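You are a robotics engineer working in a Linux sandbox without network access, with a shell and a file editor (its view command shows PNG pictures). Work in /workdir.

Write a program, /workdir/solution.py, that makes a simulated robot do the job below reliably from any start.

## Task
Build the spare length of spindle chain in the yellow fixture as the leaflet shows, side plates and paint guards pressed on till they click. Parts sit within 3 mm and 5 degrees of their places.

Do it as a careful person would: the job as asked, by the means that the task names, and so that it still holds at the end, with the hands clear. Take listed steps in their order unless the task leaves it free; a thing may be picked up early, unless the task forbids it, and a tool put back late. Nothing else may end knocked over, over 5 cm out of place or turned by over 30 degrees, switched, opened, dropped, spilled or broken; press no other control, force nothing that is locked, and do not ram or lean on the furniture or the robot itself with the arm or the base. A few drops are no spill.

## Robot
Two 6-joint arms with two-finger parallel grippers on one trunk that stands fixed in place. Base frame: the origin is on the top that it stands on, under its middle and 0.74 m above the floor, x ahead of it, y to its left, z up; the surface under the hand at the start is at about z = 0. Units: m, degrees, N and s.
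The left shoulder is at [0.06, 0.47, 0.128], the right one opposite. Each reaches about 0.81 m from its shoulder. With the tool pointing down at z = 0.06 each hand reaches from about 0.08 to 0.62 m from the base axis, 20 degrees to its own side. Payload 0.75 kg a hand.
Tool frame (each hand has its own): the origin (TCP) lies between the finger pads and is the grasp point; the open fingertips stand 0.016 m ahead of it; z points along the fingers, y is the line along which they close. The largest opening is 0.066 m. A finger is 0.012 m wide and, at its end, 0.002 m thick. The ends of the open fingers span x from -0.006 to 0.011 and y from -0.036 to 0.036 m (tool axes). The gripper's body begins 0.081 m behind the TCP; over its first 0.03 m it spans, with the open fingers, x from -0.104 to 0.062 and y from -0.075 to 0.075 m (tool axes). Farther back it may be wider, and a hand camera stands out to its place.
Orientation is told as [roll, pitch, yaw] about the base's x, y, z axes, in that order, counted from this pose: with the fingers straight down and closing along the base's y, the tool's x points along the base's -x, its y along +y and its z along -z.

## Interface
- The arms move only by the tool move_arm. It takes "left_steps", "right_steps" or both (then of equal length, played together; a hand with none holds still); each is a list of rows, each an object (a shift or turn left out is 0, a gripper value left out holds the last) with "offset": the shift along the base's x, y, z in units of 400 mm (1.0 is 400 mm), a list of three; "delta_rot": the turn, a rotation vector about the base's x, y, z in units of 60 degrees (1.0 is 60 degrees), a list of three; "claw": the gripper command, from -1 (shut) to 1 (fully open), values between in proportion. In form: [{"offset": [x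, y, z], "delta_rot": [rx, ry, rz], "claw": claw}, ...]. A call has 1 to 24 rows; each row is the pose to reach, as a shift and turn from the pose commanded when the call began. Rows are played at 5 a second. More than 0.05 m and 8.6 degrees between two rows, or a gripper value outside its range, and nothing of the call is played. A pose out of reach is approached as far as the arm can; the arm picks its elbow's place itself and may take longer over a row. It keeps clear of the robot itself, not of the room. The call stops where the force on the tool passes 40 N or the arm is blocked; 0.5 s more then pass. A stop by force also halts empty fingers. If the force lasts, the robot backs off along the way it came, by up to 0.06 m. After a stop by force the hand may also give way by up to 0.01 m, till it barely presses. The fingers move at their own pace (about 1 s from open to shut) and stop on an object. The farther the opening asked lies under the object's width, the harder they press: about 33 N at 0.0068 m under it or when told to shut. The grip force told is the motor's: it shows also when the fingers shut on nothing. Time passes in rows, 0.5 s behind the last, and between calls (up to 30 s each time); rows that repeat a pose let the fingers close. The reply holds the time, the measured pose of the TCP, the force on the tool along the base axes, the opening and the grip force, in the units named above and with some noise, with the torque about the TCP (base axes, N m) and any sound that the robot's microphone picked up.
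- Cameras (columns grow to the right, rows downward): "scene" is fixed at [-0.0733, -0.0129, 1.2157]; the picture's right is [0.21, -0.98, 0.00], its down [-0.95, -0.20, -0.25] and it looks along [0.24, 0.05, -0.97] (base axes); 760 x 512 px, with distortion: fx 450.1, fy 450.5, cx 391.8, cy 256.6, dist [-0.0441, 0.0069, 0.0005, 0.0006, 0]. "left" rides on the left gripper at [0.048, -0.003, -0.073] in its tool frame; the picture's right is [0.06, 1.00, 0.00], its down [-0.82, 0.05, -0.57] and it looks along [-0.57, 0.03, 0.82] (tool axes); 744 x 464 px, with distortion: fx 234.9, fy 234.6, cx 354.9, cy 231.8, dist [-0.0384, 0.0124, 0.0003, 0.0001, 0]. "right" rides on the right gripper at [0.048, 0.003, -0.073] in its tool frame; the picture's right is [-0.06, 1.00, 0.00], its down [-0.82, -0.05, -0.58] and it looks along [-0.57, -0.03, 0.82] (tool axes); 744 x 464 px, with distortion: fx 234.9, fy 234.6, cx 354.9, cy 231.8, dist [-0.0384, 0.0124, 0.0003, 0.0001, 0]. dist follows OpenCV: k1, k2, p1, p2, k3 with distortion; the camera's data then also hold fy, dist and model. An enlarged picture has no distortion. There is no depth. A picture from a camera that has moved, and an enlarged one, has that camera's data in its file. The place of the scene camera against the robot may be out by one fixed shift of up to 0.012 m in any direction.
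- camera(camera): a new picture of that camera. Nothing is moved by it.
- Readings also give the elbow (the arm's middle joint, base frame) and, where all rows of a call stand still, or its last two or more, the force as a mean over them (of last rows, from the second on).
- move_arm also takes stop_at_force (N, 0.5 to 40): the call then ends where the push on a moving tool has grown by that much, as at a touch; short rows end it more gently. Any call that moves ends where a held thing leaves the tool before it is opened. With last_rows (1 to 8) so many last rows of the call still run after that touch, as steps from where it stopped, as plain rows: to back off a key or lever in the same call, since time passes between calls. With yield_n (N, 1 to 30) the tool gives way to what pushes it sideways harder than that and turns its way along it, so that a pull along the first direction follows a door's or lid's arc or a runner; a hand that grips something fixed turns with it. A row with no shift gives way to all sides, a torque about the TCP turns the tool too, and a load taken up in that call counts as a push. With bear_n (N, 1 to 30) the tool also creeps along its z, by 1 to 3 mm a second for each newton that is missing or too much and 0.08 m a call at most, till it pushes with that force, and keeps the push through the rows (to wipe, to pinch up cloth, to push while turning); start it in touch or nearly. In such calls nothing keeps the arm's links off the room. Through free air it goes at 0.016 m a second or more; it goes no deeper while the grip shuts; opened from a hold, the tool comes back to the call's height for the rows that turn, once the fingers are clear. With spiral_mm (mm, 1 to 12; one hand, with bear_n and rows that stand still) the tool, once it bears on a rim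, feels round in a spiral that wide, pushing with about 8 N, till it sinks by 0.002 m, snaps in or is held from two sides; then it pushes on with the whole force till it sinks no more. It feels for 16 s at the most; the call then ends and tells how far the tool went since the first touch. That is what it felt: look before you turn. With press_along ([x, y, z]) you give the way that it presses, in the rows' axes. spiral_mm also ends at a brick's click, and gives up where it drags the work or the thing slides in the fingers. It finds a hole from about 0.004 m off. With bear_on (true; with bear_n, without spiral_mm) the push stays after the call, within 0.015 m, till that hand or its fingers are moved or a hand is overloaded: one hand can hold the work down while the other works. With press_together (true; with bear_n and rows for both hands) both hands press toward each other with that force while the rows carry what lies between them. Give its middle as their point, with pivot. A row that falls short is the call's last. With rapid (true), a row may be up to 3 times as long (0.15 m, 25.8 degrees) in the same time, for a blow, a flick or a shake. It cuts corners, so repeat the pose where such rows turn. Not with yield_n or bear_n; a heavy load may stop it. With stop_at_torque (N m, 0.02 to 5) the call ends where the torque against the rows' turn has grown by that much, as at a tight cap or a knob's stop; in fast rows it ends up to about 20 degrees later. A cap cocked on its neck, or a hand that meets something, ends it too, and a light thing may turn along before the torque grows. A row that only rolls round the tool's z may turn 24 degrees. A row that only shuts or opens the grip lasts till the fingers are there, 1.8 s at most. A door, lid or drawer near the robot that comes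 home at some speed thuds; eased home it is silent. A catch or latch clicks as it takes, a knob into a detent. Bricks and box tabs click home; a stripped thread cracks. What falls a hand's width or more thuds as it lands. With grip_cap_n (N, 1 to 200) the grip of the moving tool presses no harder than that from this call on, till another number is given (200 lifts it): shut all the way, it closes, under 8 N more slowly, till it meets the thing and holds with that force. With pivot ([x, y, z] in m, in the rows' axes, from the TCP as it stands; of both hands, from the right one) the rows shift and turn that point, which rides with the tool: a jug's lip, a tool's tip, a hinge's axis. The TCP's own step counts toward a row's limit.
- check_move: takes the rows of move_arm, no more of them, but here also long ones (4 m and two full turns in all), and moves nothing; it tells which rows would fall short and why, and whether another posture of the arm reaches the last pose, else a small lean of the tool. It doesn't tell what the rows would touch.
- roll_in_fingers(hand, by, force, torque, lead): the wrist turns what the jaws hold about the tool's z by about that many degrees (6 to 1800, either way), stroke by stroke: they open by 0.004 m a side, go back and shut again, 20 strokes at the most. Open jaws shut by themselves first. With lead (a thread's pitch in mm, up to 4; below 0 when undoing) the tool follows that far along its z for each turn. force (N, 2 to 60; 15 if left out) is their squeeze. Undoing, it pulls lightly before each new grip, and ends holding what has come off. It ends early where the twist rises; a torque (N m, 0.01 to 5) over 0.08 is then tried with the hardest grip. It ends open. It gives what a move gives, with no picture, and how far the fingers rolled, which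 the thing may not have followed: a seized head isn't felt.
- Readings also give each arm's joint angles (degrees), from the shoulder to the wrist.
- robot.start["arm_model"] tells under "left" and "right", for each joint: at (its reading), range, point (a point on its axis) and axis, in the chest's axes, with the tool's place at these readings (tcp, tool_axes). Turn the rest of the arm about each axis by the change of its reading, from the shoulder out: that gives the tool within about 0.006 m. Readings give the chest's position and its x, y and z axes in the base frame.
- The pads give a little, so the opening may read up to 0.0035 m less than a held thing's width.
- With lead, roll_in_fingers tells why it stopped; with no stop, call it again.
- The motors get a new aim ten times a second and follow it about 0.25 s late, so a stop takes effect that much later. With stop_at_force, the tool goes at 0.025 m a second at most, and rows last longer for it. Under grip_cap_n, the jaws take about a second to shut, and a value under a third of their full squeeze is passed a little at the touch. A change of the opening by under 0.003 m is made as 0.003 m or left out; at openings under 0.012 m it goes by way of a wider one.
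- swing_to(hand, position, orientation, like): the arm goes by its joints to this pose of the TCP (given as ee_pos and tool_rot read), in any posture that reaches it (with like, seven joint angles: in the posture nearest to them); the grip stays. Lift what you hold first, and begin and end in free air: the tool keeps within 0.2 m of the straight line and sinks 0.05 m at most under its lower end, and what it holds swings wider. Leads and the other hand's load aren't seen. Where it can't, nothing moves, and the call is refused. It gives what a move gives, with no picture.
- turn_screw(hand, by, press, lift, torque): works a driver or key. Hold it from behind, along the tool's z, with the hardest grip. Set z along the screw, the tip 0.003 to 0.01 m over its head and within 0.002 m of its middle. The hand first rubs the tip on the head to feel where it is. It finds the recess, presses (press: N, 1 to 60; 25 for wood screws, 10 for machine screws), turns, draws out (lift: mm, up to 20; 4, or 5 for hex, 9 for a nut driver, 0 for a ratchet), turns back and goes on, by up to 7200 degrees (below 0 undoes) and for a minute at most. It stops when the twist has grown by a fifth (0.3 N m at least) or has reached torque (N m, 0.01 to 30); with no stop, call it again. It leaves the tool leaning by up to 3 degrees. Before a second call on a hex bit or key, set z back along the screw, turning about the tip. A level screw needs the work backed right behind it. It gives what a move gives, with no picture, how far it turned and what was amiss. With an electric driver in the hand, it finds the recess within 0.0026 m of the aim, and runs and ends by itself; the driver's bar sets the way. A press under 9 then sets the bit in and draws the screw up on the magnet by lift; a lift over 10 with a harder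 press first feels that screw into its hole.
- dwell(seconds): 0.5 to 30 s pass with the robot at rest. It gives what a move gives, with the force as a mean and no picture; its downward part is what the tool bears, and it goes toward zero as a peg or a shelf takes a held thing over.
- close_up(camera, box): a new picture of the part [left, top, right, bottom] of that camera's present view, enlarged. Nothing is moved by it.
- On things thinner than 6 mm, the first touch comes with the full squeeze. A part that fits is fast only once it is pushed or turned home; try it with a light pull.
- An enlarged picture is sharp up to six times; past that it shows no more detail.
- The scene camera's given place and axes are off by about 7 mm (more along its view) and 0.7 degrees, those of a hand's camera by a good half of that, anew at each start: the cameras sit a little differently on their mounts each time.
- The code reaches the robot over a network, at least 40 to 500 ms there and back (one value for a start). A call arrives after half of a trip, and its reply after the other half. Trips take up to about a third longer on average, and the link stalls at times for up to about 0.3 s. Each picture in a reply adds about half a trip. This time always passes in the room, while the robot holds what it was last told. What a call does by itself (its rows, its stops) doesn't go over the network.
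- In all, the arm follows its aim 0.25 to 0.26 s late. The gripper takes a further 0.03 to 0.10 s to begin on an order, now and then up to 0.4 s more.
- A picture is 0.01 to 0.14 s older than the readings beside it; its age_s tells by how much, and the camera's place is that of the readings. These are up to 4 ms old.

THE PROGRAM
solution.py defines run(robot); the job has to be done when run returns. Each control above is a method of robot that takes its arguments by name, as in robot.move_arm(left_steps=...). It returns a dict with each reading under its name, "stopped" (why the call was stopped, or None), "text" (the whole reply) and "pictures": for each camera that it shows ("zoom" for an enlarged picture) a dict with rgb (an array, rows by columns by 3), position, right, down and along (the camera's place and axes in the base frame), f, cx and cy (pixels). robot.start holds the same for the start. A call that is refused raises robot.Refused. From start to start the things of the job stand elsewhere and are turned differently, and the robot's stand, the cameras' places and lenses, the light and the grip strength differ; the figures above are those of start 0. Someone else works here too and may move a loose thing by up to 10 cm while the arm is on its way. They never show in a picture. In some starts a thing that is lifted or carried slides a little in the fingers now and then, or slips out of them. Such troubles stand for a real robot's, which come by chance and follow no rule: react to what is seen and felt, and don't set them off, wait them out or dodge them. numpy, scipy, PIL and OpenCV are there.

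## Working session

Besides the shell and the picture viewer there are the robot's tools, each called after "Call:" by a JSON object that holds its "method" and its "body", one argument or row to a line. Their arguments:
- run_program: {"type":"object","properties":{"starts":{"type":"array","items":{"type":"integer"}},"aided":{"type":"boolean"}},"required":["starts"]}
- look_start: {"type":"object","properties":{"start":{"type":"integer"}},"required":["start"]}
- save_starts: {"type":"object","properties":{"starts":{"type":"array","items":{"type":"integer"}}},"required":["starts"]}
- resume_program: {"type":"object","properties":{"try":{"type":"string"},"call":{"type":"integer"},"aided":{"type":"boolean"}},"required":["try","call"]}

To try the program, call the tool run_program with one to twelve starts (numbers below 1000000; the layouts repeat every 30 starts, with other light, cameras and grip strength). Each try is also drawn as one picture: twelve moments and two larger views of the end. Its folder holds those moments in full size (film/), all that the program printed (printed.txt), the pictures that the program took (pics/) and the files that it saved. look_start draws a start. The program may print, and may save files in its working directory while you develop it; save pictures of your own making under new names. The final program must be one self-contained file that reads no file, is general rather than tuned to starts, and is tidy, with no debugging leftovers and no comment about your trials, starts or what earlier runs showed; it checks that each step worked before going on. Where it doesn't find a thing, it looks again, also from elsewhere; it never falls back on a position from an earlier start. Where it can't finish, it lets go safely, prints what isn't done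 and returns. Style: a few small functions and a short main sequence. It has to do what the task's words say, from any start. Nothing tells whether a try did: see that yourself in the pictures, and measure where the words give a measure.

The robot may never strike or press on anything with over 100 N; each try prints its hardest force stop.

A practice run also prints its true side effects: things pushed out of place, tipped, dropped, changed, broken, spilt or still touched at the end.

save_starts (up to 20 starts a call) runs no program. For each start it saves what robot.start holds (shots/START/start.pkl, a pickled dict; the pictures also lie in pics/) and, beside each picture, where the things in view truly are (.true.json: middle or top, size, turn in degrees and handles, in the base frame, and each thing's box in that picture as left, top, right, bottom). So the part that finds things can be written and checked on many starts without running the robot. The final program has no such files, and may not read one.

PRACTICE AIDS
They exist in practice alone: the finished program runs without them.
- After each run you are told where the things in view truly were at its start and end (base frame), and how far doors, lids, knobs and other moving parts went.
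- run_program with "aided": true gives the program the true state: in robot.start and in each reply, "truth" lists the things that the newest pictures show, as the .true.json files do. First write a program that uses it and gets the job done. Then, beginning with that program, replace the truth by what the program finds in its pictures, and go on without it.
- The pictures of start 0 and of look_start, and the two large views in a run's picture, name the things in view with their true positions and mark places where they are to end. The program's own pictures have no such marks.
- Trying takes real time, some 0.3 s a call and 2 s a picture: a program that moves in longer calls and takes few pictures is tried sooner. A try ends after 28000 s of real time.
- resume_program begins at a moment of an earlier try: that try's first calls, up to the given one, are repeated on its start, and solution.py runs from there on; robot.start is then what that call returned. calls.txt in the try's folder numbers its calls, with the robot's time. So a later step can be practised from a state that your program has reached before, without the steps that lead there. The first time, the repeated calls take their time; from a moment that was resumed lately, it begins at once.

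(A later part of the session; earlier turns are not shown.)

```bash
cd /workdir && cat src/a_geo.py src/b_kin.py src/b_parts.py
```

```text
"""Builds the spare length of spindle chain in the yellow fixture.

Parts are found by laying models of them on the hand cameras' pictures. The same pictures
show how far each arm's readings are out. Every part is looked at before it is taken,
measured in the fingers before it is set in, and checked when it sits."""
from functools import cached_property

import cv2
import numpy as np
from scipy.ndimage import gaussian_filter1d
from scipy.spatial import ConvexHull
from scipy.spatial.transform import Rotation
from scipy.special import expit

MM, DEG = 0.001, np.pi / 180
X, Y, Z = np.eye(3)
inv, norm = np.linalg.inv, np.linalg.norm


class Trouble(Exception):
    """A step did not work out."""


# ---------------------------------------------------------------- poses and shapes

def pose(place=(0, 0, 0), turn=(0, 0, 0)):
    """4x4 poses from places and rotation vectors, one or many."""
    R = Rotation.from_rotvec(np.reshape(turn, (-1, 3))).as_matrix().reshape(np.shape(turn) + (3,))
    T = np.zeros(np.broadcast_shapes(R.shape[:-2], np.shape(place)[:-1]) + (4, 4))
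    T[..., :3, :3], T[..., :3, 3], T[..., 3, 3] = R, place, 1
    return T


def twist(T):
    """Places and rotation vectors of poses, six numbers each."""
    turn = Rotation.from_matrix(T[..., :3, :3].reshape(-1, 3, 3)).as_rotvec()
    return np.concatenate([T[..., :3, 3], turn.reshape(T.shape[:-2] + (3,))], -1)


def apply(T, points):
    return np.asarray(points) @ T[:3, :3].T + T[:3, 3]


def unit(v):
    return v / (norm(v, axis=-1, keepdims=True) + 1e-12)


def spins(count, whole=360):
    return pose(turn=np.outer(np.arange(count) * whole / count * DEG, Z))


# How a surface differs from its surroundings in log red, green and blue.
DARK, LIGHT, YELLOW, GREY, CHROME = (-.4, -.4, -.2), (.5, .2, .3), (.6, .4, -1), (-.6, -.4, 1), (0, 0, 0)


class Solid:
    """A convex piece of a thing, given by points in mm; without a tone it only hides what is behind it."""

    def __init__(self, points, tone=None):
        self.points = np.asarray(points, float) * MM
        hull = ConvexHull(self.points)
        self.tone, self.faces = tone, hull.equations
        self.planes = np.unique(hull.equations.round(7), axis=0)
        face, corner = np.nonzero(hull.neighbors > np.arange(len(hull.simplices))[:, None])
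        self.sides = np.c_[face, hull.neighbors[face, corner]]
        self.ends = self.points[np.c_[hull.simplices[face, (corner + 1) % 3], hull.simplices[face, (corner + 2) % 3]]]
        self.middle = self.points.mean(0)
        self.radius = norm(self.points - self.middle, axis=1).max()

    def at(self, T):
        return Solid(apply(T, self.points) / MM, self.tone)

    def edges(self, eye):
        """End points of the edges that form the outline as seen from the eye."""
        return self.ends[(self.faces @ np.r_[eye, 1] > 0)[self.sides].sum(1) == 1]

    def hides(self, points, eye, margin=2e-5):
        hidden = np.zeros(len(points), bool)
        near = norm(np.cross(unit(points - eye), self.middle - eye), axis=1) < self.radius + margin
        at_point = points[near] @ self.planes[:, :3].T + self.planes[:, 3] - margin
        rise = self.planes @ np.r_[eye, 1] - margin - at_point
        t = -at_point / np.where(abs(rise) < 1e-12, 1e-12, rise)
        enter = np.where(rise < -1e-12, t, 0).max(1, initial=0)
        leave = np.where(rise >= -1e-12, t, 1).min(1, initial=1)
        hidden[near] = enter <= leave
        return hidden


def rings(profile, at=(0, 0)):
    """Points of a turned piece, from (radius, height) pairs."""
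    return [(at[0] + r * np.cos(a), at[1] + r * np.sin(a), z) for r, z in profile for a in np.arange(24) * 15 * DEG]


def lathe(profile, tone, at=(0, 0)):
    return Solid(rings(profile, at), tone)


def disc(radius, height, tone, at=(0, 0)):
    return lathe([(radius, height + 0.04), (radius, height + 0.08)], tone, at)


def block(xs, ys, zs, tone, round_by=0.0):
    corners = np.array([(x, y, z) for x in xs for y in ys for z in zs], float)
    out = np.sign(corners - corners.mean(0))
    ways = unit(np.array([(i, j, k) for i in (0, 1) for j in (0, 1) for k in (0, 1)][1:], float))
    return Solid(np.concatenate([corners + round_by * out * (way - 1) for way in ways]), tone)


def link_plate(low, high, tone):
    def half(s):
        return rings([(8, low), (8, high)], (s * 17.5, 0)) + [(s * 5, y, z) for y in (-5.5, 5.5) for z in (low, high)]
    return [Solid(half(-1), tone), Solid(half(1), tone), block((-5, 5), (-5.5, 5.5), (low, high), tone)]
from a_geo import *
# ---------------------------------------------------------------- the arm's build

UPPER, FORE, HAND, CRANK = 0.3059, 0.3, 0.2, 11.31 * DEG
STEPS = [(0, 0, 0), (0, 0, 0), (0.06, 0, 0.3), (0.2, 0, 0), (0.1, 0, 0), (0, 0, 0)]
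AXES = np.array([Z, Y, Y, X, Y, X])
FLANGE = pose(HAND * X, 90 * DEG * Y)
DOWN = pose(turn=180 * DEG * Y)
MASSES = [(1, (0.02, 0, 0.2), 0.8), (2, (0.1, 0, 0), 0.32), (3, (0.05, 0, 0), 0.41), (4, (0.045, 0, 0.01), 0.12), (5, (0.11, 0, 0.015), 0.6)]
SAG = np.array([0, 0.16, 0.17, 0.6, 0.2, 0]) * DEG
FRICTION = np.array([0.24, 0.55, 0.42, 0.14, 0.18, 0.33]) * DEG


def chain(shoulder, q):
    """Poses of the six links and of the tool, for one set of joint angles or many."""
    links = [pose(shoulder)]
    for j in range(6):
        links.append(links[-1] @ pose(STEPS[j], q[..., j, None] * AXES[j]))
    return links[1:] + [links[-1] @ FLANGE]


def joints_for(shoulder, T):
    """Joint angles for tool poses, with the elbow up and the wrist bent down; a straight arm where out of reach."""
    x, y, h = np.moveaxis(T[..., :3, 3] - HAND * T[..., :3, 2] - shoulder, -1, 0)
    waist, far = np.arctan2(y, x), np.sqrt(x * x + y * y + h * h).clip(0.05, UPPER + FORE - 1e-6)
    lift = np.arctan2(np.hypot(x, y), h) - np.arccos((UPPER ** 2 + far ** 2 - FORE ** 2) / (2 * UPPER * far)) - CRANK
    bend = np.pi / 2 + CRANK - np.arccos((UPPER ** 2 + FORE ** 2 - far ** 2) / (2 * UPPER * FORE))
    W = pose(turn=-(lift + bend)[..., None] * Y) @ pose(turn=-waist[..., None] * Z) @ T @ inv(FLANGE)
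    return np.stack([waist, lift, bend, np.arctan2(W[..., 1, 0], -W[..., 2, 0]), np.arccos(W[..., 0, 0].clip(-1, 1)),
                     np.arctan2(W[..., 0, 1], W[..., 0, 2])], -1)


def loads(q):
    """The torque of the arm's own weight on each joint."""
    links, torque = chain(np.zeros(3), q), np.zeros(q.shape)
    for k, middle, mass in MASSES:
        for j in range(1, k + 1):
            lever = (links[k] @ [*middle, 1] - links[j][..., 3])[..., :3]
            torque[..., j] += (np.cross(lever, -9.81 * mass * Z) * (links[j][..., :3, :3] @ AXES[j])).sum(-1)
    return torque
from b_kin import *
# ---------------------------------------------------------------- the things of the job


def finger_solids(gap):
    """The fingers as the hand's camera sees them, in the tool's frame."""
    tip = [(x, y, 16) for x in (-3, 7) for y in (0, 1.6)]
    waist = [(-13.7, 2.9, -15), (12.8, 2.9, -15), (-13.7, 12, -15), (12.8, 16, -15)]
    root = [(-25, 4, -70), (-25, 24, -70), (18, 4, -70), (28, 5, -48), (28, 23, -48), (20, 24, -70)]
    return [Solid([(x, s * (gap / 2 / MM + y), z) for x, y, z in points], tone)
            for points, tone in ((tip + waist, DARK), (waist + root, None)) for s in (-1, 1)]


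def grips(contact, closing, width, depth, tilts, cost=0.0):
    """Ways to hold a part: (tool pose on the part, width, cost).

    The fingers close on the contact point, which lies depth behind their tips, along the part's y turned
    by closing. tilts turn the tool about that line; positive ones bring the camera down."""
    return [(pose(np.multiply(contact, MM), closing * DEG * Z) @ pose(turn=-tilt * DEG * Y) @ DOWN @ pose((-2 * MM, 0, (depth - 16) * MM)),
             width * MM, cost + ((tilt - tilts[0]) / 30) ** 2) for tilt in tilts]


class Kind:
    """A sort of thing.

    boxes stand for it in collision checks: middle, half sizes and rounding in mm. rests are the poses
    in which it can lie on the table, and turns the moves that leave it looking the same."""

    def __init__(self, name, tone, solids, boxes, rests=(np.eye(4),), turns=spins(2), holds=()):
        self.name, self.tone, self.solids, self.boxes = name, tone, solids, np.array(boxes) * MM
        self.rests, self.turns, self.holds = rests, turns, holds
        self.points = np.concatenate([solid.points for solid in solids])
        self.middle = (self.points.min(0) + self.points.max(0)) / 2


def lying(height, lean=0.0):
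    """The rest of a part on its side, its foot's middle at the height and its top lower by the lean."""
    return pose(height * MM * Z, (90 + lean) * DEG * X)


def pin(u, top):
    return lathe([(3.5, 3.1), (3.5, top - 2.5), (2.25, top)], CHROME, (u, 0))


def flips(height):
    return np.concatenate([spins(2), spins(2) @ pose(height * MM * Z, np.pi * X)])


ENDS = (-17.5, 17.5)
PLATE_BOX = (0, 0, 1.5, 24, 6.5, 0, 1.5)
TILTS = (0, 10, -10, 20, -20, 30, -30, 40, -40, 50, -50, 60, -60)

PIN_LINK = Kind(
    'pin link', DARK, link_plate(0, 3, DARK) + [pin(u, 46) for u in ENDS],
    [PLATE_BOX] + [(u, 0, 23, 0, 0, 19.5, 3.5) for u in ENDS], (np.eye(4), lying(8, 6)),
    holds=grips((0, 0, 30), 90, 42, 8, TILTS))
ROLLER_LINK = Kind(
    'roller link', DARK, link_plate(0, 3, DARK) + link_plate(15, 18, DARK)
    + [lathe([(7.9, 3), (7.9, 15)], DARK, (u, 0)) for u in ENDS] + [disc(4.7, 18, CHROME, (u, 0)) for u in ENDS],
    [(0, 0, 9, 22, 4.5, 5.5, 3.5)], (np.eye(4), lying(8)),
    holds=grips((0, 0, 16.5), 0, 11, 5, TILTS) + grips((0, 0, 12), 90, 51, 5, TILTS, 0.3))
SIDE_PLATE = Kind(
    'side plate', YELLOW, link_plate(0, 3, YELLOW) + [disc(3.8, 3, GREY, (u, 0)) for u in ENDS], [PLATE_BOX],
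    holds=grips((0, 0, 1.5), 0, 11, 5, TILTS))
BLACK_SPINDLE = Kind(
    'black spindle', DARK, [lathe([(r, a), (r, b)], DARK) for r, a, b in ((7, 0, 22), (5.5, 22, 117), (4, 117, 133))],
    [(0, 0, 11, 0, 0, 5, 7), (0, 0, 66, 0, 0, 62, 5.5)], (lying(7, 0.9),), spins(24),
    holds=grips((0, 0, 105), 0, 11, 8, (20, 10, 0, 30, 40, 50, 60)))
SILVER_SPINDLE = Kind(
    'silver spindle', CHROME,
    [lathe([(r, a), (r, b)], CHROME) for r, a, b in ((7, 0, 22), (5.5, 22, 33), (9.5, 33, 53), (5.5, 53, 125), (3.5, 125, 157))],
    [(0, 0, 11, 0, 0, 5, 7), (0, 0, 43, 0, 0, 3, 9.7), (0, 0, 78, 0, 0, 75, 5.5)], (lying(12.3, 3.1),), spins(24),
    holds=grips((0, 0, 112), 0, 11, 8, (20, 10, 0, 30, 40, 50, 60)))
GUARD = Kind(
    'paint guard', LIGHT, [lathe([(10, 0), (10, 22), (7, 25)], LIGHT), lathe([(7, 25), (6, 41), (5, 42)], LIGHT)],
    [(0, 0, 11, 0, 0, 3, 10.3), (0, 0, 32, 0, 0, 4, 7)], (lying(10), np.eye(4)), spins(24),
    holds=grips((0, 0, 13), 0, 20, 6, (50, 40, 30, 20, 60, 70, 80, 90)) + grips((0, 0, 13), 0, 20, 6, (-50, -40, -60, -70, -80), 1))

FIXTURE = Kind(
    'fixture', YELLOW, [block((-149.3, 149.3), (-29.9, 29.9), (0, 12), YELLOW, 2)]
    + [block((-132.5, 132.5), (s * 8.3, s * 13.3), (10, 18), None, 1.5) for s in (-1, 1)]
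    + [block((s * a, s * b), (-8.25, 8.25), (14.95, 15), GREY) for s in (-1, 1) for a, b in ((25.8, 44.2), (95.8, 132.5))]
    + [disc(4.55, 14, GREY, (u, v)) for u in (-139.4, 139.4) for v in (-20.9, 20.9)] + [pin(u, 36.2) for u in (-122.5, 122.5)],
    [(0, 0, 6, 148, 28.5, 4.5, 1.5), (0, 0, 15, 131, 12, 1.5, 1.5)] + [(u, 0, 25, 0, 0, 8, 3.5) for u in (-122.5, 122.5)])
RACK_PEGS, TRAY_ROWS = np.arange(-125, 126, 50), (-46, 0, 46)
RACK = Kind('rack', LIGHT, [block((-149, 149), (-24.6, 24.6), (0, 10), LIGHT, 1.5)],
            [(0, 0, 5, 148, 24, 4, 1)] + [(u, 0, 20, 0, 0, 10, 3.5) for u in RACK_PEGS])
TRAY = Kind('tray', LIGHT, [block((-34, 34), (-62, 62), (0, 10), LIGHT, 1.5)]
            + [lathe([(6, 10), (6, 20)], None, (u, v)) for u in ENDS for v in TRAY_ROWS],
            [(0, 0, 5, 33, 61, 4, 1)] + [(u, v, 15, 0, 0, 4, 6) for u in ENDS for v in TRAY_ROWS])
LEAFLET = Kind('leaflet', LIGHT, [Solid([(x + d, y, z) for x, z in ((0, 3), (149, 260)) for y in (-210, 210) for d in (0, 2)], LIGHT)],
               [(50 + 0.577 * z, 0, z / 2 + 8, 50, 212, z / 2 + 8, 1) for z in range(0, 250, 20)], turns=spins(1))
```

```bash
cd /workdir && cat src/c_see.py src/d_hand.py
```

```text
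from b_parts import *
# ---------------------------------------------------------------- seeing

CELL = 2 * MM
TABLE = np.stack(np.meshgrid(np.arange(-0.06, 0.72, CELL), np.arange(-0.38, 0.6, CELL), [0.0], indexing='ij'), -1)[:, :, 0]


class View:
    """A picture from a hand's camera."""

    def __init__(self, picture, hand, fingers=True):
        self.hand, self.fingers = hand, finger_solids(hand.gap) if fingers else []
        self.joints = joints_for(hand.shoulder, camera_pose(picture) @ inv(hand.told_mount))
        self.f = np.array([picture['f'], picture.get('fy', picture['f'])])
        self.centre = np.array([picture['cx'], picture['cy']])
        self.dist = np.asarray(picture.get('dist', np.zeros(5)), float)
        self.size = np.array(picture['rgb'].shape[1::-1])
        self.log = np.log(cv2.GaussianBlur(picture['rgb'].astype(np.float32), (0, 0), 0.7) + 12)

    def camera(self):
        return self.hand.camera(self.joints)

    def project(self, points):
        """Pixels of points given in the camera's frame."""
        xy = points[..., :2] / np.maximum(points[..., 2:], 1e-3)
        r2 = np.minimum((xy ** 2).sum(-1, keepdims=True), 4)
        k1, k2, p1, p2, _ = self.dist
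        skew = 2 * xy * (xy @ [p2, p1])[..., None] + r2 * [p2, p1]
        return (xy * (1 + k1 * r2 + k2 * r2 ** 2) + skew) * self.f + self.centre

    def shows(self, points):
        """Which points of the camera's frame lie in the picture and clear of the fingers."""
        pixels, mount = self.project(points), self.hand.mount()
        seen = ((pixels >= 2) & (pixels < self.size - 3)).all(-1) & (points[:, 2] > 0.02)
        for solid in self.fingers:
            seen[seen] = ~solid.hides(apply(mount, points[seen]), mount[:3, 3], 0.7 * MM)
        return seen

    @cached_property
    def likeness(self):
        """Maps of how dark, white and yellow the picture is against the table's colour."""
        spots = apply(inv(self.camera()), TABLE[::5, ::5].reshape(-1, 3))
        d = self.log - np.median(sample(self.log, self.project(spots[self.shows(spots)])[None])[0], axis=0)
        yellow = expit((d @ np.float32(YELLOW) - 0.5) / 0.1)
        dark = expit((-d.mean(2) - 0.6) / 0.1) * (1 - yellow)
        white = expit((d[..., 0] - d[..., 1] + 0.1 * d.mean(2) - 0.06) / 0.015) * (1 - dark - yellow)
        return np.dstack([dark, white, yellow])


def sample(image, pixels):
    return cv2.remap(image, pixels.astype(np.float32), None, cv2.INTER_LINEAR, borderMode=cv2.BORDER_REPLICATE)


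def camera_pose(picture):
    axes = np.c_[picture['right'], picture['down'], picture['along']]
    return pose(picture['position'], Rotation.from_matrix(axes).as_rotvec())


def outline(view, solids, T, cover=(), spacing=6):
    """Visible edge points of solids at T in the camera's frame: points, pixels, normals and tones.

    Edges between like colours are left out. cover lists what else may hide the solids, as pairs of
    solids and their pose in the camera's frame."""
    eye, found = inv(T)[:3, 3], []
    for i, solid in enumerate(solids):
        if solid.tone is not None:
            ends = solid.edges(eye)
            lengths = norm(np.diff(view.project(apply(T, ends)), axis=1)[:, 0], axis=1).clip(1e-6, 1500)
            total = np.r_[0, np.cumsum(lengths)]
            s = np.arange(spacing / 2, total[-1], spacing)
            k = np.searchsorted(total, s) - 1
            way = ends[k, 1] - ends[k, 0]
            points = ends[k, 0] + way * ((s - total[k]) / lengths[k])[:, None]
            out = np.cross(way, points - eye)
            out *= np.sign(((points - solid.middle) * out).sum(1))[:, None]
            found.append(np.c_[points, unit(way), unit(out), np.tile([*solid.tone, i], (len(k), 1))])
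    E = np.concatenate(found)
    E = E[view.shows(apply(T, E[:, :3]))]
    for i, solid in enumerate(solids):
        alike = (E[:, 9:12] == (solid.tone or CHROME)).all(1) & (solid.tone in (DARK, YELLOW))
        E = E[~solid.hides(E[:, :3] + (E[:, :3] - eye) * alike[:, None], eye) | (E[:, 12] == i)]
    for others, place in cover:
        back = inv(place)
        for solid in others:
            E = E[~solid.hides(apply(back @ T, E[:, :3]), back[:3, 3])]
    pixels, ahead, beyond = (view.project(apply(T, E[:, :3] + d * 1e-4)) for d in (0, E[:, 3:6], E[:, 6:9]))
    normals = unit(ahead - pixels) @ [[0, 1], [-1, 0]]
    normals *= np.sign((normals * (beyond - pixels)).sum(1))[:, None]
    return E[:, :3], pixels, normals, E[:, 9:12]


def edge_strength(view, pixels, normals, tones, reach):
    """How much each place along the normals looks like the expected edge, from 0 to 1."""
    s = np.arange(-reach, reach + 1)
    line = pixels[:, None] + s[:, None] * normals[:, None]
    across = (normals @ [[0, 1], [-1, 0]])[:, None]
    colour = sum(sample(view.log, line + k * across) for k in (-2, 0, 2)) / 3
    step = -2.5 * gaussian_filter1d(colour, 1.0, axis=1, order=1)
    contrast = np.where(tones.any(1)[:, None], (step * tones[:, None]).sum(2), 0.6 * norm(step, axis=2))
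    contrast = np.maximum(contrast - 0.01, 0)
    around = np.maximum(cv2.dilate(contrast, np.ones((1, 7), np.uint8)), 1e-6)
    return s, (contrast / around) ** 4 * around / (around + 0.08)


def fit(views, solids, T, spread, reach, cover=(), frame=np.eye(4)):
    """Moves solids from the pose T till their edges lie on those in the pictures.

    spread is the expected error of T along and about the axes of frame, a pose on the solids.
    reach holds the distances within which edges are sought, pass by pass. Returns the pose,
    the share of edge points that were met and the weight of the evidence (6 x 6)."""
    def moved(x):
        return T @ frame @ pose(x[..., :3], x[..., 3:]) @ inv(frame)

    x, prior, eyes = np.zeros(6), np.diag(1 / np.square(spread)), [inv(view.camera()) for view in views]
    for distance in reach:
        lines = []
        for view, eye in zip(views, eyes):
            points, pixels, normals, tones = outline(view, solids, eye @ moved(x), [(s, eye @ at) for s, at in cover])
            if len(points) > 5:
                nudged = view.project(np.array([apply(eye @ M, points) for M in moved(x + 1e-6 * np.eye(6))]))
                scale = view.f[0] / np.median(apply(eye @ moved(x), points)[:, 2])
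                lines.append((((nudged - pixels) * normals).sum(2).T * 1e6,
                              *edge_strength(view, pixels, normals, tones, max(4, int(distance * scale)))))
        if not lines:
            return T, 0.0, 0 * prior
        dx = np.zeros(6)
        for shrink in np.repeat(0.6 * 0.7 ** np.arange(5), 3):
            A, b, met = prior.copy(), -prior @ x, []
            for J, s, strength in lines:
                width = max(1.0, shrink * s[-1])
                w = strength * np.exp(-0.5 * ((s - (J @ dx)[:, None]) / width) ** 2)
                mass = w.sum(1)
                trust = mass / (mass + 0.3) / (6 * width ** 2)
                A += J.T @ (J * trust[:, None])
                b += J.T @ (trust * (w @ s) / (mass + 1e-9))
                met.append(w.max(1))
            dx = np.linalg.solve(A, b)
        x = x + dx
    return moved(x), np.concatenate(met).mean(), A - prior


def top_view(views, height):
    """The likeness maps of all views laid on a level plane; where none sees it, they are undecided."""
    layers = []
    for view in views:
        camera = view.camera()
        points = apply(inv(camera), TABLE + height * Z)
        seen = norm(points, axis=2) < 1.9 * camera[2, 3]
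        seen[seen] = view.shows(points[seen])
        layers.append(np.where(seen[..., None], sample(view.likeness, view.project(points)), np.float32(2)))
    layers = np.sort(layers, axis=0)
    count = (layers < 2).sum(0, keepdims=True)
    middle = sum(np.take_along_axis(layers, k, 0)[0] for k in (np.maximum(count - 1, 0) // 2, count // 2)) / 2
    return np.where(count[0], middle, np.float32(0.3))


def template(kind, T):
    """The footprint of a thing at T as two filters: its inside, and a ring around it."""
    half = int(norm(apply(T, kind.points)[:, :2], axis=1).max() / CELL) + 6
    inside = np.zeros((2 * half + 1,) * 2, np.uint8)
    for solid in kind.solids:
        if solid.tone == kind.tone:
            corners = np.round((apply(T, solid.points)[:, 1::-1] / CELL + half) * 16).astype(np.int32)
            cv2.fillConvexPoly(inside, cv2.convexHull(corners), 1, shift=4)
    away = cv2.distanceTransform(1 - inside, cv2.DIST_L2, 3)
    ring = (away > 1) & (away < 5)
    if kind is LEAFLET:
        ahead = (np.moveaxis(np.indices(inside.shape), 0, -1) - half) @ T[:2, 0] * CELL
        inside, ring = inside * (ahead < 0.02), ring & (ahead < 0.02)
    return [(mask / mask.sum()).astype(np.float32) for mask in (inside, ring)]


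def matches(top, kind, rest, allowed, count):
    """The poses whose footprints match the top view best, within the allowed cells."""
    like = top[..., (DARK, LIGHT, YELLOW).index(kind.tone)] if kind.tone != CHROME else top[..., 1]
    rest = pose(-(apply(rest, kind.middle) * (1, 1, 0) * (kind is not LEAFLET))) @ rest
    size = norm(kind.points, axis=1).max()
    turns = spins(int(np.clip(size / 1.2 / MM, 24, 120))) @ rest
    around = 1 - (like + top.sum(2)) / 2
    scores = np.array([cv2.filter2D(like, -1, inside) + cv2.filter2D(around, -1, ring) - 1
                       for inside, ring in (template(kind, T) for T in turns)])
    best, found = scores.max(0) * allowed, []
    while len(found) < count and best.max() > 0.25:
        at = np.unravel_index(best.argmax(), best.shape)
        found.append(pose(TABLE[at]) @ turns[scores[:, at[0], at[1]].argmax()])
        best[norm(TABLE - TABLE[at], axis=2) < 0.02] = 0
    return found


def agreement(views, kind, T, cover=()):
    """How well the pictures show the thing's colour inside its outline and not outside, up to 1."""
    steps = []
    for view in views:
        eye = inv(view.camera())
        _, pixels, normals, tones = outline(view, kind.solids, eye @ T, [(s, eye @ at) for s, at in cover], 3)
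        own = (tones == kind.tone).all(1)
        if own.any():
            like = view.likeness[..., (DARK, LIGHT, YELLOW).index(kind.tone)] if kind.tone != CHROME else view.likeness[..., 1]
            inner, outer = sample(like, pixels[own] + np.array([-2, 2])[:, None, None] * normals[own])
            steps.append(inner - outer)
    return np.concatenate(steps).mean() if steps else 0.0


def level_frame(kind, T):
    """The frame on a thing at T that has its middle and the base's axes."""
    return inv(T) @ pose(apply(T, kind.middle))
from c_see import *
# ---------------------------------------------------------------- moving an arm

# Expected errors of an arm: joint zeros, give per newton metre, the camera's place and turn on its mount.
ARM_SPREAD = np.r_[np.array([1.5, 1.5, 1.5, 4, 4, 4]) * DEG, np.array([1e-3, .15, .2, 1, 1, 1e-3]) * DEG, [0.1 * MM] * 3, [0.4 * DEG] * 3]


class Hand:
    """One arm. Poses and joint angles are true ones unless they are called read or aimed."""

    def __init__(self, robot, side):
        self.robot, self.side = robot, side
        self.shoulder = np.array([0.06, 0.47 if side == 'left' else -0.47, 0.128])
        self.errors, self.shift, self.lag = np.zeros(18), np.zeros(3), np.zeros(6)
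        self.held, self.in_hand, self.synced = None, None, False
        self.note(robot.start)
        self.aim = self.read
        self.told_mount = inv(chain(self.shoulder, self.read)[-1]) @ camera_pose(robot.start['pictures'][side])
        self.wide = View(robot.start['pictures'][side], self)

    def note(self, reply):
        turn = Rotation.from_euler('xyz', reply[self.side + '_tool_rot'], degrees=True).as_rotvec()
        self.read = joints_for(self.shoulder, pose(reply[self.side + '_ee_pos'], turn) @ DOWN)
        self.gap, self.reply = reply[self.side + '_finger_gap'], reply

    def true(self, read, errors=None):
        errors = self.errors if errors is None else errors
        return read + errors[..., :6] + errors[..., 6:12] * loads(read)

    def mount(self, errors=None):
        """The camera in the tool's frame; its errors turn it about the fingertips, which it is set by."""
        errors = self.errors if errors is None else errors
        tips = pose(16 * MM * Z)
        return tips @ pose(self.shift + errors[..., 12:15], errors[..., 15:]) @ inv(tips) @ self.told_mount

    def camera(self, read, errors=None):
        return chain(self.shoulder, self.true(read, errors))[-1] @ self.mount(errors)

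    def tool(self):
        return chain(self.shoulder, self.true(self.read))[-1]

    def joints(self):
        return self.true(self.read)

    def play(self, path, gap=None, push=0.0, free=True, **options):
        """Follows rows of joint angles, aiming past sag and friction; push adds to the aims."""
        reads = 2 * path - self.true(path)
        way, ways = np.zeros(6), []
        for step in np.diff(reads, axis=0, prepend=[self.read]):
            way = np.tanh(step / (0.1 * DEG)) if step.any() else way
            ways.append(way)
        plain = reads - SAG * loads(reads) + FRICTION * np.array(ways)
        aims = spaced(self.shoulder, np.r_[[self.aim], plain - self.lag + push])
        for first in range(0, len(aims), 24):
            base, rows = chain(self.shoulder, self.aim)[-1], chain(self.shoulder, aims[first:first + 24])[-1]
            claw = {} if gap is None else {'claw': float(np.clip(gap / 0.033 - 1, -1, 1))}
            steps = [{'offset': list((T[:3, 3] - base[:3, 3]) / 0.4), 'delta_rot': list(twist(T @ inv(base))[3:] / (60 * DEG)), **claw}
                     for T in rows]
            self.note(self.robot.move_arm(**{self.side + '_steps': steps}, **options))
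            self.aim = aims[first:first + 24][-1]
            if self.reply['stopped']:
                self.aim, self.synced = self.read - SAG * loads(self.read), False
                raise Trouble(f"the {self.side} arm stopped: {self.reply['stopped']}")
        if free:
            self.lag = self.lag + self.read - reads[-1]

    def sync(self):
        """Makes sure of the pose that rows count from, by naming it outright."""
        aim = self.read - SAG * loads(self.read)
        T = chain(self.shoulder, aim)[-1]
        turn = Rotation.from_matrix((T @ inv(DOWN))[:3, :3]).as_euler('xyz', degrees=True)
        self.note(self.robot.swing_to(hand=self.side, position=list(T[:3, 3]), orientation=list(turn)))
        self.aim, self.lag, self.synced = aim, np.zeros(6), True

    def line(self, goal, pace=0.02, **options):
        """Moves the tool straight to the goal, by about pace a row at most."""
        start = self.tool()
        step = twist(inv(start) @ goal)
        share = eased(max(norm(step[:3]) / pace, norm(step[3:]) / (5 * DEG)))[:, None]
        self.play(joints_for(self.shoulder, start @ pose(share * step[:3], share * step[3:])), **options)

    def miss(self, goal, point):
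        """How far a point of the tool's frame is from where the goal puts it."""
        return apply(self.tool(), point) - apply(goal, point)

    def settle(self, goal, point=np.zeros(3), across=1 * MM, along=1.5 * MM, tries=4):
        for _ in range(tries):
            miss = self.miss(goal, point)
            if norm(miss[:2]) < across and abs(miss[2]) < along:
                break
            self.play(joints_for(self.shoulder, goal)[None])

    def set_gap(self, gap):
        """Opens or shuts the fingers while the arm stands."""
        row = {'claw': float(np.clip(gap / 0.033 - 1, -1, 1))}
        self.note(self.robot.move_arm(**{self.side + '_steps': [row]}))

    def look(self, points=None):
        """A picture, enlarged about the points if some are given."""
        if points is None:
            return View(self.robot.camera(camera=self.side)['pictures'][self.side], self)
        pixels = self.wide.project(apply(inv(self.camera(self.read)), points))
        low, high = pixels.min(0).clip(0, self.wide.size), pixels.max(0).clip(0, self.wide.size)
        half = self.wide.size * np.clip(((high - low) / self.wide.size).max(), 0.2, 0.8) / 2
        middle = np.clip((low + high) / 2, half, self.wide.size - half)
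        return View(self.robot.close_up(camera=self.side, box=[*(middle - half), *(middle + half)])['pictures']['zoom'], self)


def eased(rows):
    """Shares of a way for a move of so many full rows, with a soft start and a softer end."""
    for n in range(1, 200):
        speeds = np.minimum(1, np.minimum((np.arange(n) + 1) / 2, ((n - np.arange(n)) / 3.5) ** 1.5))
        if speeds.sum() >= rows:
            break
    return np.cumsum(speeds) / speeds.sum()


def strides(shoulder, path):
    """The steps along a path of joint angles, in units of the longest row."""
    T = chain(shoulder, path)[-1]
    steps = twist(inv(T[:-1]) @ T[1:])
    return np.maximum(norm(steps[:, :3], axis=1) / 0.048, norm(steps[:, 3:], axis=1) / (8.3 * DEG))


def spaced(shoulder, path):
    """The path after its first row, with rows put in where a step is too long."""
    return np.concatenate([np.linspace(a, b, int(n) + 2)[1:] for a, b, n in zip(path, path[1:], strides(shoulder, path))])
```

```bash
cd /workdir && cat -n src/e_plan.py; cat src/f_cell.py; cat dev/hooks.py dev/x1.py
```

```text
     1	from d_hand import *
     2	# ---------------------------------------------------------------- keeping clear
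     3	
     4	LOWEST = np.array([-170, -60, -78, -110, 12, -172]) * DEG
     5	HIGHEST = np.array([170, 68, 75, 110, 120, 172]) * DEG
     6	RANDOM = np.random.default_rng(0)
     7	
     8	
     9	def patch(a, b, c, d, across, along):
    10	    """Balls (x, y, z, radius) that fill the patch between the rows a-b and c-d, given in mm."""
    11	    return np.linspace(np.linspace(a, b, across), np.linspace(c, d, across), along).reshape(-1, 4) * MM
    12	
    13	
    14	def row(a, b, count):
    15	    return np.linspace(a, b, count) * MM
    16	
    17	
    18	FINGER_BALLS = np.r_[patch((-2, .8, 14.7, 1.3), (6, .8, 14.7, 1.3), (-8, 8, -15, 6), (7, 9.5, -15, 7), 3, 7),
    19	                     patch((-11, 10, -27, 8), (11, 11, -27, 9), (-17, 13, -60, 12), (19, 13, -52, 13), 3, 3)]
    20	BODY_BALLS = np.r_[patch((-10, -60, -94, 25), (10, -60, -94, 25), (-10, 60, -94, 25), (10, 60, -94, 25), 2, 6),
    21	                   row((52, 0, -79, 18), (30, 0, -95, 16), 2), row((-88, 0, -113, 35), (0, 0, -130, 33), 3)]
    22	WRIST_BALLS = row((0, 0, -165, 32), (0, 0, -200, 34), 2)
    23	FOREARM_BALLS = row((0, 0, 0, 42), (240, 0, 0, 32), 6)
    24	UPPER_BALLS = row((0, 0, 150, 32), (0, 0, 300, 38), 4)
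    25	
    26	# The table, the wall to the left, the camera's pole and the feet of the arms.
    27	ROOM = [(np.eye(4), np.array([(300, 0, -101, 900, 1200, 100, 1), (300, 671, 400, 900, 100, 500, 1), (0, 0, 20, 0, 0, 45, 52)]
    28	                             + [(60, y, 0, 0, 0, 80, 75) for y in (-470, 470)]
    29	                             + [(60, y, -60, 0, 0, 0, 125) for y in (-470, 470)]) * MM),
    30	        (pose(0.08 * Z, -17 * DEG * Y), np.array([(0, 0, 250, 0, 0, 250, 38)]) * MM)]
    31	# What may stand on the table before it has been looked at.
    32	UNSEEN = [(np.eye(4), np.array([(300, 0, 0, 400, 900, 100, 1), (550, 0, 0, 200, 900, 175, 1)]) * MM),
    33	          (pose(0.45 * X), LEAFLET.boxes * (1, 1, 1, 1, 5, 1, 1))]
    34	
    35	
    36	class Obstacles:
    37	    """Rounded boxes, from pairs of a pose and the boxes in it."""
    38	
    39	    def __init__(self, groups):
    40	        backs = np.concatenate([inv(T @ pose(boxes[:, :3])) for T, boxes in groups])
    41	        sizes = np.concatenate([boxes[:, 3:] for _, boxes in groups]).astype(np.float32)
    42	        self.backs, self.half, self.rounding = backs[:, :3].transpose(1, 2, 0).astype(np.float32), sizes[:, :3].T, sizes[:, 3]
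    43	
    44	    def distance(self, points):
    45	        points = np.concatenate([points, np.ones_like(points[..., :1])], -1).astype(np.float32)
    46	        squares = sum(np.maximum(abs(points @ self.backs[k]) - self.half[k], 0) ** 2 for k in range(3))
    47	        return (np.sqrt(squares) - self.rounding).min(-1)
    48	
    49	
    50	def arm_boxes(hand):
    51	    links = chain(hand.shoulder, hand.joints())
    52	    return [(links[k], np.array(boxes) * MM) for k, boxes in
    53	            ((1, [(0, 0, 150, 0, 0, 150, 45)]), (2, [(150, 0, 0, 150, 0, 0, 45)]), (6, [(-20, 0, -90, 60, 45, 80, 35)]))]
    54	
    55	
    56	def balls_of(kind, T):
    57	    """Balls that fill a thing's boxes at the pose T."""
    58	    balls = []
    59	    for box in kind.boxes:
    60	        radius = max(box[6], 3 * MM)
    61	        ticks = [np.linspace(c - h, c + h, int(np.ceil(1.3 * h / radius)) + 1) for c, h in zip(box[:3], box[3:6])]
    62	        balls += [(*apply(T, point), radius) for point in np.stack(np.meshgrid(*ticks), -1).reshape(-1, 3)]
    63	    return np.array(balls)
    64	
    65	
    66	def clearance(hand, obstacles, q, gap, load=np.zeros((0, 4))):
    67	    """The least distance of arm, hand and load from the obstacles and from one another, for each row of q."""
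    68	    links, finger = chain(hand.shoulder, q), FINGER_BALLS + (0, gap / 2, 0, 0)
    69	    groups = [(6, BODY_BALLS), (2, FOREARM_BALLS), (1, UPPER_BALLS), (6, np.r_[WRIST_BALLS, finger, finger * (1, -1, 1, 1), load])]
    70	    places = [(links[k][:, None, :3, :3] @ balls[:, :3, None])[..., 0] + links[k][:, None, :3, 3] for k, balls in groups]
    71	    outer = obstacles.distance(np.concatenate(places, 1)) - np.concatenate([balls[:, 3] for _, balls in groups])
    72	    own = norm(places[0][:, :, None] - places[1][:, None], axis=3) - BODY_BALLS[:, 3, None] - FOREARM_BALLS[:, 3]
    73	    return np.minimum(outer.min(1), own.min((1, 2)) + 0.01)
    74	
    75	
    76	def strain(q):
    77	    """How awkward postures are; infinite outside the range that is used."""
    78	    room = np.minimum(q - LOWEST, HIGHEST - q)
    79	    return np.where((room > 0).all(-1), 0.6 * np.exp(-room.clip(0) / (12 * DEG)).sum(-1), np.inf)
    80	
    81	
    82	def find_path(hand, obstacles, goal, gap, load):
    83	    """Rows of joint angles on a smooth, clear curve from where the arm is to the goal."""
    84	    start = hand.joints()
    85	
    86	    def curve(bend):
    87	        return lambda t: start + np.outer(t, goal - start) + 3 * np.outer(t * (1 - t) ** 2, bend[0]) + 3 * np.outer(t * t * (1 - t), bend[1])
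    88	
    89	    sizes = np.concatenate([boxes[:, 3:] for _, boxes in groups]).astype(np.float32)
    90	        self.backs, self.half, self.rounding = backs[:, :3].transpose(1, 2, 0).astype(np.float32), sizes[:, :3].T, sizes[:, 3]
    91	
    92	    def distance(self, points):
    93	        points = np.concatenate([points, np.ones_like(points[..., :1])], -1).astype(np.float32)
    94	        squares = sum(np.maximum(abs(points @ self.backs[k]) - self.half[k], 0) ** 2 for k in range(3))
    95	        return (np.sqrt(squares) - self.rounding).min(-1)
    96	
    97	
    98	def arm_boxes(hand):
    99	    links = chain(hand.shoulder, hand.joints())
   100	    return [(links[k], np.array(boxes) * MM) for k, boxes in
   101	            ((1, [(0, 0, 150, 0, 0, 150, 45)]), (2, [(150, 0, 0, 150, 0, 0, 45)]), (6, [(-20, 0, -90, 60, 45, 80, 35)]))]
   102	
   103	
   104	def balls_of(kind, T):
   105	    """Balls that fill a thing's boxes at the pose T."""
   106	    balls = []
   107	    for box in kind.boxes:
   108	        radius = max(box[6], 3 * MM)
   109	        ticks = [np.linspace(c - h, c + h, int(np.ceil(1.3 * h / radius)) + 1) for c, h in zip(box[:3], box[3:6])]
   110	        balls += [(*apply(T, point), radius) for point in np.stack(np.meshgrid(*ticks), -1).reshape(-1, 3)]
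   111	    return np.array(balls)
   112	
   113	
   114	def clearance(hand, obstacles, q, gap, load=np.zeros((0, 4))):
   115	    """The least distance of arm, hand and load from the obstacles and from one another, for each row of q."""
   116	    links, finger = chain(hand.shoulder, q), FINGER_BALLS + (0, gap / 2, 0, 0)
   117	    groups = [(6, BODY_BALLS), (2, FOREARM_BALLS), (1, UPPER_BALLS), (6, np.r_[WRIST_BALLS, finger, finger * (1, -1, 1, 1), load])]
   118	    places = [(links[k][:, None, :3, :3] @ balls[:, :3, None])[..., 0] + links[k][:, None, :3, 3] for k, balls in groups]
   119	    outer = obstacles.distance(np.concatenate(places, 1)) - np.concatenate([balls[:, 3] for _, balls in groups])
   120	    own = norm(places[0][:, :, None] - places[1][:, None], axis=3) - BODY_BALLS[:, 3, None] - FOREARM_BALLS[:, 3]
   121	    return np.minimum(outer.min(1), own.min((1, 2)) + 0.01)
   122	
   123	
   124	def strain(q):
   125	    """How awkward postures are; infinite outside the range that is used."""
   126	    room = np.minimum(q - LOWEST, HIGHEST - q)
   127	    return np.where((room > 0).all(-1), 0.6 * np.exp(-room.clip(0) / (12 * DEG)).sum(-1), np.inf)
   128	
   129	
   130	def find_path(hand, obstacles, goal, gap, load):
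   131	    """Rows of joint angles on a smooth, clear curve from where the arm is to the goal."""
   132	    start = hand.joints()
   133	
   134	    def curve(bend):
   135	        return lambda t: start + np.outer(t, goal - start) + 3 * np.outer(t * (1 - t) ** 2, bend[0]) + 3 * np.outer(t * t * (1 - t), bend[1])
   136	
   137	    def lift(q):
   138	        return np.array([0, -1, 0.3 * (q[2] < -0.5), 0, 0.7, 0]) - (goal - start) * RANDOM.choice([0, 1]) * (1 if q is start else -1)
   139	
   140	    ends = clearance(hand, obstacles, np.array([start, goal]), gap, load).clip(None, 0.012) - 0.002
   141	    for size in np.linspace(0, 1, 400):
   142	        bend = [0.9 * size ** 0.6 * (RANDOM.uniform(0.2, 1) * np.array([0, -1, 0, 0, 0.7, 0]) + RANDOM.normal(size=6) * (.3, .1, .4, .5, .4, .8))
   143	                + sign * (goal - start) / 3 * RANDOM.choice([0, 1]) for sign in (-1, 1)]
   144	        path = curve(bend)
   145	        q = path(np.linspace(0, 1, 20))
   146	        if size and ((q < np.minimum(LOWEST, start) - 2 * DEG) | (q > np.maximum(HIGHEST, start) + 2 * DEG)).any():
   147	            continue
   148	        for count in (12, int(strides(hand.shoulder, q).sum() * 8) + 12):
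   149	            t = np.linspace(0, 1, count)
   150	            gone = np.r_[0, np.cumsum(strides(hand.shoulder, path(t)))] * 0.048
   151	            needed = np.minimum(0.012, np.minimum(ends[0] + 0.15 * gone, ends[1] + 0.15 * (gone[-1] - gone)))
   152	            if (clearance(hand, obstacles, path(t), gap, load) < needed).any():
   153	                break
   154	        else:
   155	            return path(np.interp(eased(gone[-1] / 0.044) * gone[-1], gone, t))
   156	    raise Trouble(f'no clear way for the {hand.side} arm')
from e_plan import *
# ---------------------------------------------------------------- the work place

OPEN = 0.066
# Tool places, turns about the vertical and tilts from which the table is looked over; the first is the arm's rest.
VIEWPOINTS = {'left': [((0.31, 0.38, 0.26), 0, 0), ((0.26, 0.14, 0.25), 0, -12), ((0.20, 0.20, 0.25), 180, 5), ((0.27, 0.15, 0.21), -90, 10),
                       ((0.37, 0.22, 0.25), 0, 0), ((0.26, 0.22, 0.24), 80, -15)],
              'right': [((0.30, -0.47, 0.26), 0, 0), ((0.27, -0.10, 0.25), 0, -12), ((0.20, -0.12, 0.25), 180, 5), ((0.27, -0.13, 0.21), 90, 10),
                        ((0.40, -0.12, 0.26), 0, 12)]}
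SIGHTING_FLOOR = np.diag(np.square([0.3 * MM] * 3 + [0.1 * DEG] * 3))


def tool_pose(place, yaw, tilt):
    return pose(place, yaw * DEG * Z) @ pose(turn=-tilt * DEG * Y) @ DOWN


class Thing:
    def __init__(self, kind, T):
        self.kind, self.pose, self.seat = kind, T, None

    def middle(self):
        return apply(self.pose, self.kind.middle)


class Cell:
    """The robot and what is known of the things around it."""

    def __init__(self, robot):
        self.hands = [Hand(robot, side) for side in ('left', 'right')]
        self.fixture, self.things, self.sightings, self.fences = None, [], [], UNSEEN

    def other(self, hand):
        return self.hands[hand is self.hands[0]]

    def obstacles(self, hand, without=None, arms=True):
        things = [(thing.pose, thing.kind.boxes) for thing in self.things if thing not in (without, hand.held)]
        return Obstacles(ROOM + self.fences + things + (arm_boxes(self.other(hand)) if arms else []))

    def move(self, hand, goal, gap=None):
        """Takes the tool to the goal on a clear way, the other arm having gone to its rest."""
        self.rest(self.other(hand))
        self.travel(hand, goal, gap)

    def rest(self, hand):
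        goal = tool_pose(*VIEWPOINTS[hand.side][0])
        if norm(hand.miss(goal, np.zeros(3))) > 0.05:
            self.travel(hand, goal)

    def travel(self, hand, goal, gap=None):
        if not hand.synced:
            hand.sync()
        load = balls_of(hand.held.kind, hand.in_hand) if hand.held else np.zeros((0, 4))
        hand.play(find_path(hand, self.obstacles(hand), joints_for(hand.shoulder, goal), max(hand.gap, gap or 0), load), gap)

    def sight(self, view, T, weight):
        """Notes where a view shows the fixture."""
        self.sightings.append((view.hand, view.joints, inv(view.camera()) @ T, inv(inv(weight + 1e-3 * np.eye(6)) + SIGHTING_FLOOR)))

    def calibrate(self, rounds=3):
        """Finds the arms' errors and the fixture's place that explain all sightings best."""
        x = np.r_[twist(self.fixture.pose)[[0, 1, 5]], self.hands[0].errors, self.hands[1].errors]
        prior = np.diag(np.r_[0.0, 0, 0, ARM_SPREAD ** -2, ARM_SPREAD ** -2])
        for _ in range(rounds):
            trials = x + 1e-6 * np.eye(len(x) + 1, len(x), -1)
            fixtures, A, b = pose(trials[:, :3] * (1, 1, 0), trials[:, :3] * Z), prior.copy(), -prior @ x
            for hand, read, seen, weight in self.sightings:
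                errors = np.split(trials[:, 3:], 2, axis=1)[self.hands.index(hand)]
                misses = twist(inv(hand.camera(read, errors) @ seen) @ fixtures)
                J, W = (misses[1:] - misses[0]).T * 1e6, weight / (1 + misses[0] @ weight @ misses[0] / 12)
                A, b = A + J.T @ W @ J, b - J.T @ W @ misses[0]
            x = x + np.linalg.solve(A, b)
        self.fixture.pose = pose(x[:3] * (1, 1, 0), x[:3] * Z)
        self.hands[0].errors, self.hands[1].errors = np.split(x[3:], 2)


def find_fingertips(hand):
    """Sets where the camera sits on the hand from a picture of the open fingers."""
    view = hand.look(apply(hand.tool(), np.array([(0, -50, 16), (0, 50, 16), (25, 0, 16), (-15, 0, 0)]) * MM))
    fingers, view.fingers, tool = view.fingers, [], view.camera() @ inv(hand.mount())
    T, score, _ = fit([view], fingers, tool, [4 * MM] * 3 + [1e-4] * 3, np.array([12, 6, 3, 1]) * MM)
    hand.shift = hand.shift - (inv(tool) @ T)[:3, 3]
    return score
# ---- dev hooks
import pickle, time, sys, os, io, traceback
np.set_printoptions(linewidth=200,suppress=True,precision=2)
class Log:
    def __init__(s,robot,n=0):
        s._r=robot; s.start=robot.start; s.n=n; s.Refused=robot.Refused; s.t=robot.start['time']
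        s._add('start',{},robot.start)
    def _add(s,name,kw,r):
        q={k:v for k,v in r.items() if k!='pictures'}; s.t=r.get('time',s.t)
        q['pictures']={c:{a:b for a,b in p.items() if a!='rgb'} for c,p in r.get('pictures',{}).items()}
        with open('log.pkl','ab') as f: pickle.dump((s.n,name,kw,q,time.time()),f)
    def __getattr__(s,name):
        f=getattr(s._r,name)
        def g(**kw):
            s.n+=1
            r=f(**kw); s._add(name,kw,r); return r
        return g
KINDS={k.name:k for k in list(globals().values()) if isinstance(k,Kind)}
class _P(pickle.Pickler):
    def persistent_id(s,o):
        if isinstance(o,Kind): return ('kind',o.name)
        if isinstance(o,Log): return ('robot',)
        if isinstance(o,type) and o.__name__ in ('Cell','Hand','Thing','View','Solid','Obstacles'): return ('class',o.__name__)
    def reducer_override(s,o):
        if type(o).__name__ in ('Cell','Hand','Thing','View','Solid'):
            d={k:v for k,v in o.__dict__.items() if k not in ('likeness','log','reply')}
            return object.__new__,(type(o),),d
        return NotImplemented
def dump(obj,path,mode='wb'):
    with open(path,mode) as f: _P(f).dump(obj)
def undump(path,robot=None,many=False):
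    class U(pickle.Unpickler):
        def persistent_load(s,p): return KINDS[p[1]] if p[0]=='kind' else robot if p[0]=='robot' else globals()[p[1]]
    out=[]
    with open(path,'rb') as f:
        while True:
            try: out.append(U(f).load())
            except EOFError: return out if many else out[0]
_look=Hand.look
def look(self,points=None):
    v=_look(self,points); v.n=self.robot.n; v.name='%03d_%s'%(v.n,self.side if points is None else 'zoom'); return v
Hand.look=look
def run(robot):
    robot=Log(robot); cell=Cell(robot); views=[]
    for hand in cell.hands[::-1]: cell.rest(hand)
    for hand in cell.hands:
        for k,spot in enumerate(VIEWPOINTS[hand.side][1:]):
            cell.move(hand,tool_pose(*spot),OPEN)
            if k==0: print(find_fingertips(hand),hand.shift*1000)
            views.append(hand.look()); print(hand.side,k,hand.miss(tool_pose(*spot),np.zeros(3))*1000,hand.lag/DEG)
    cell.rest(hand)
    dump((cell,views),'survey.pkl')
```

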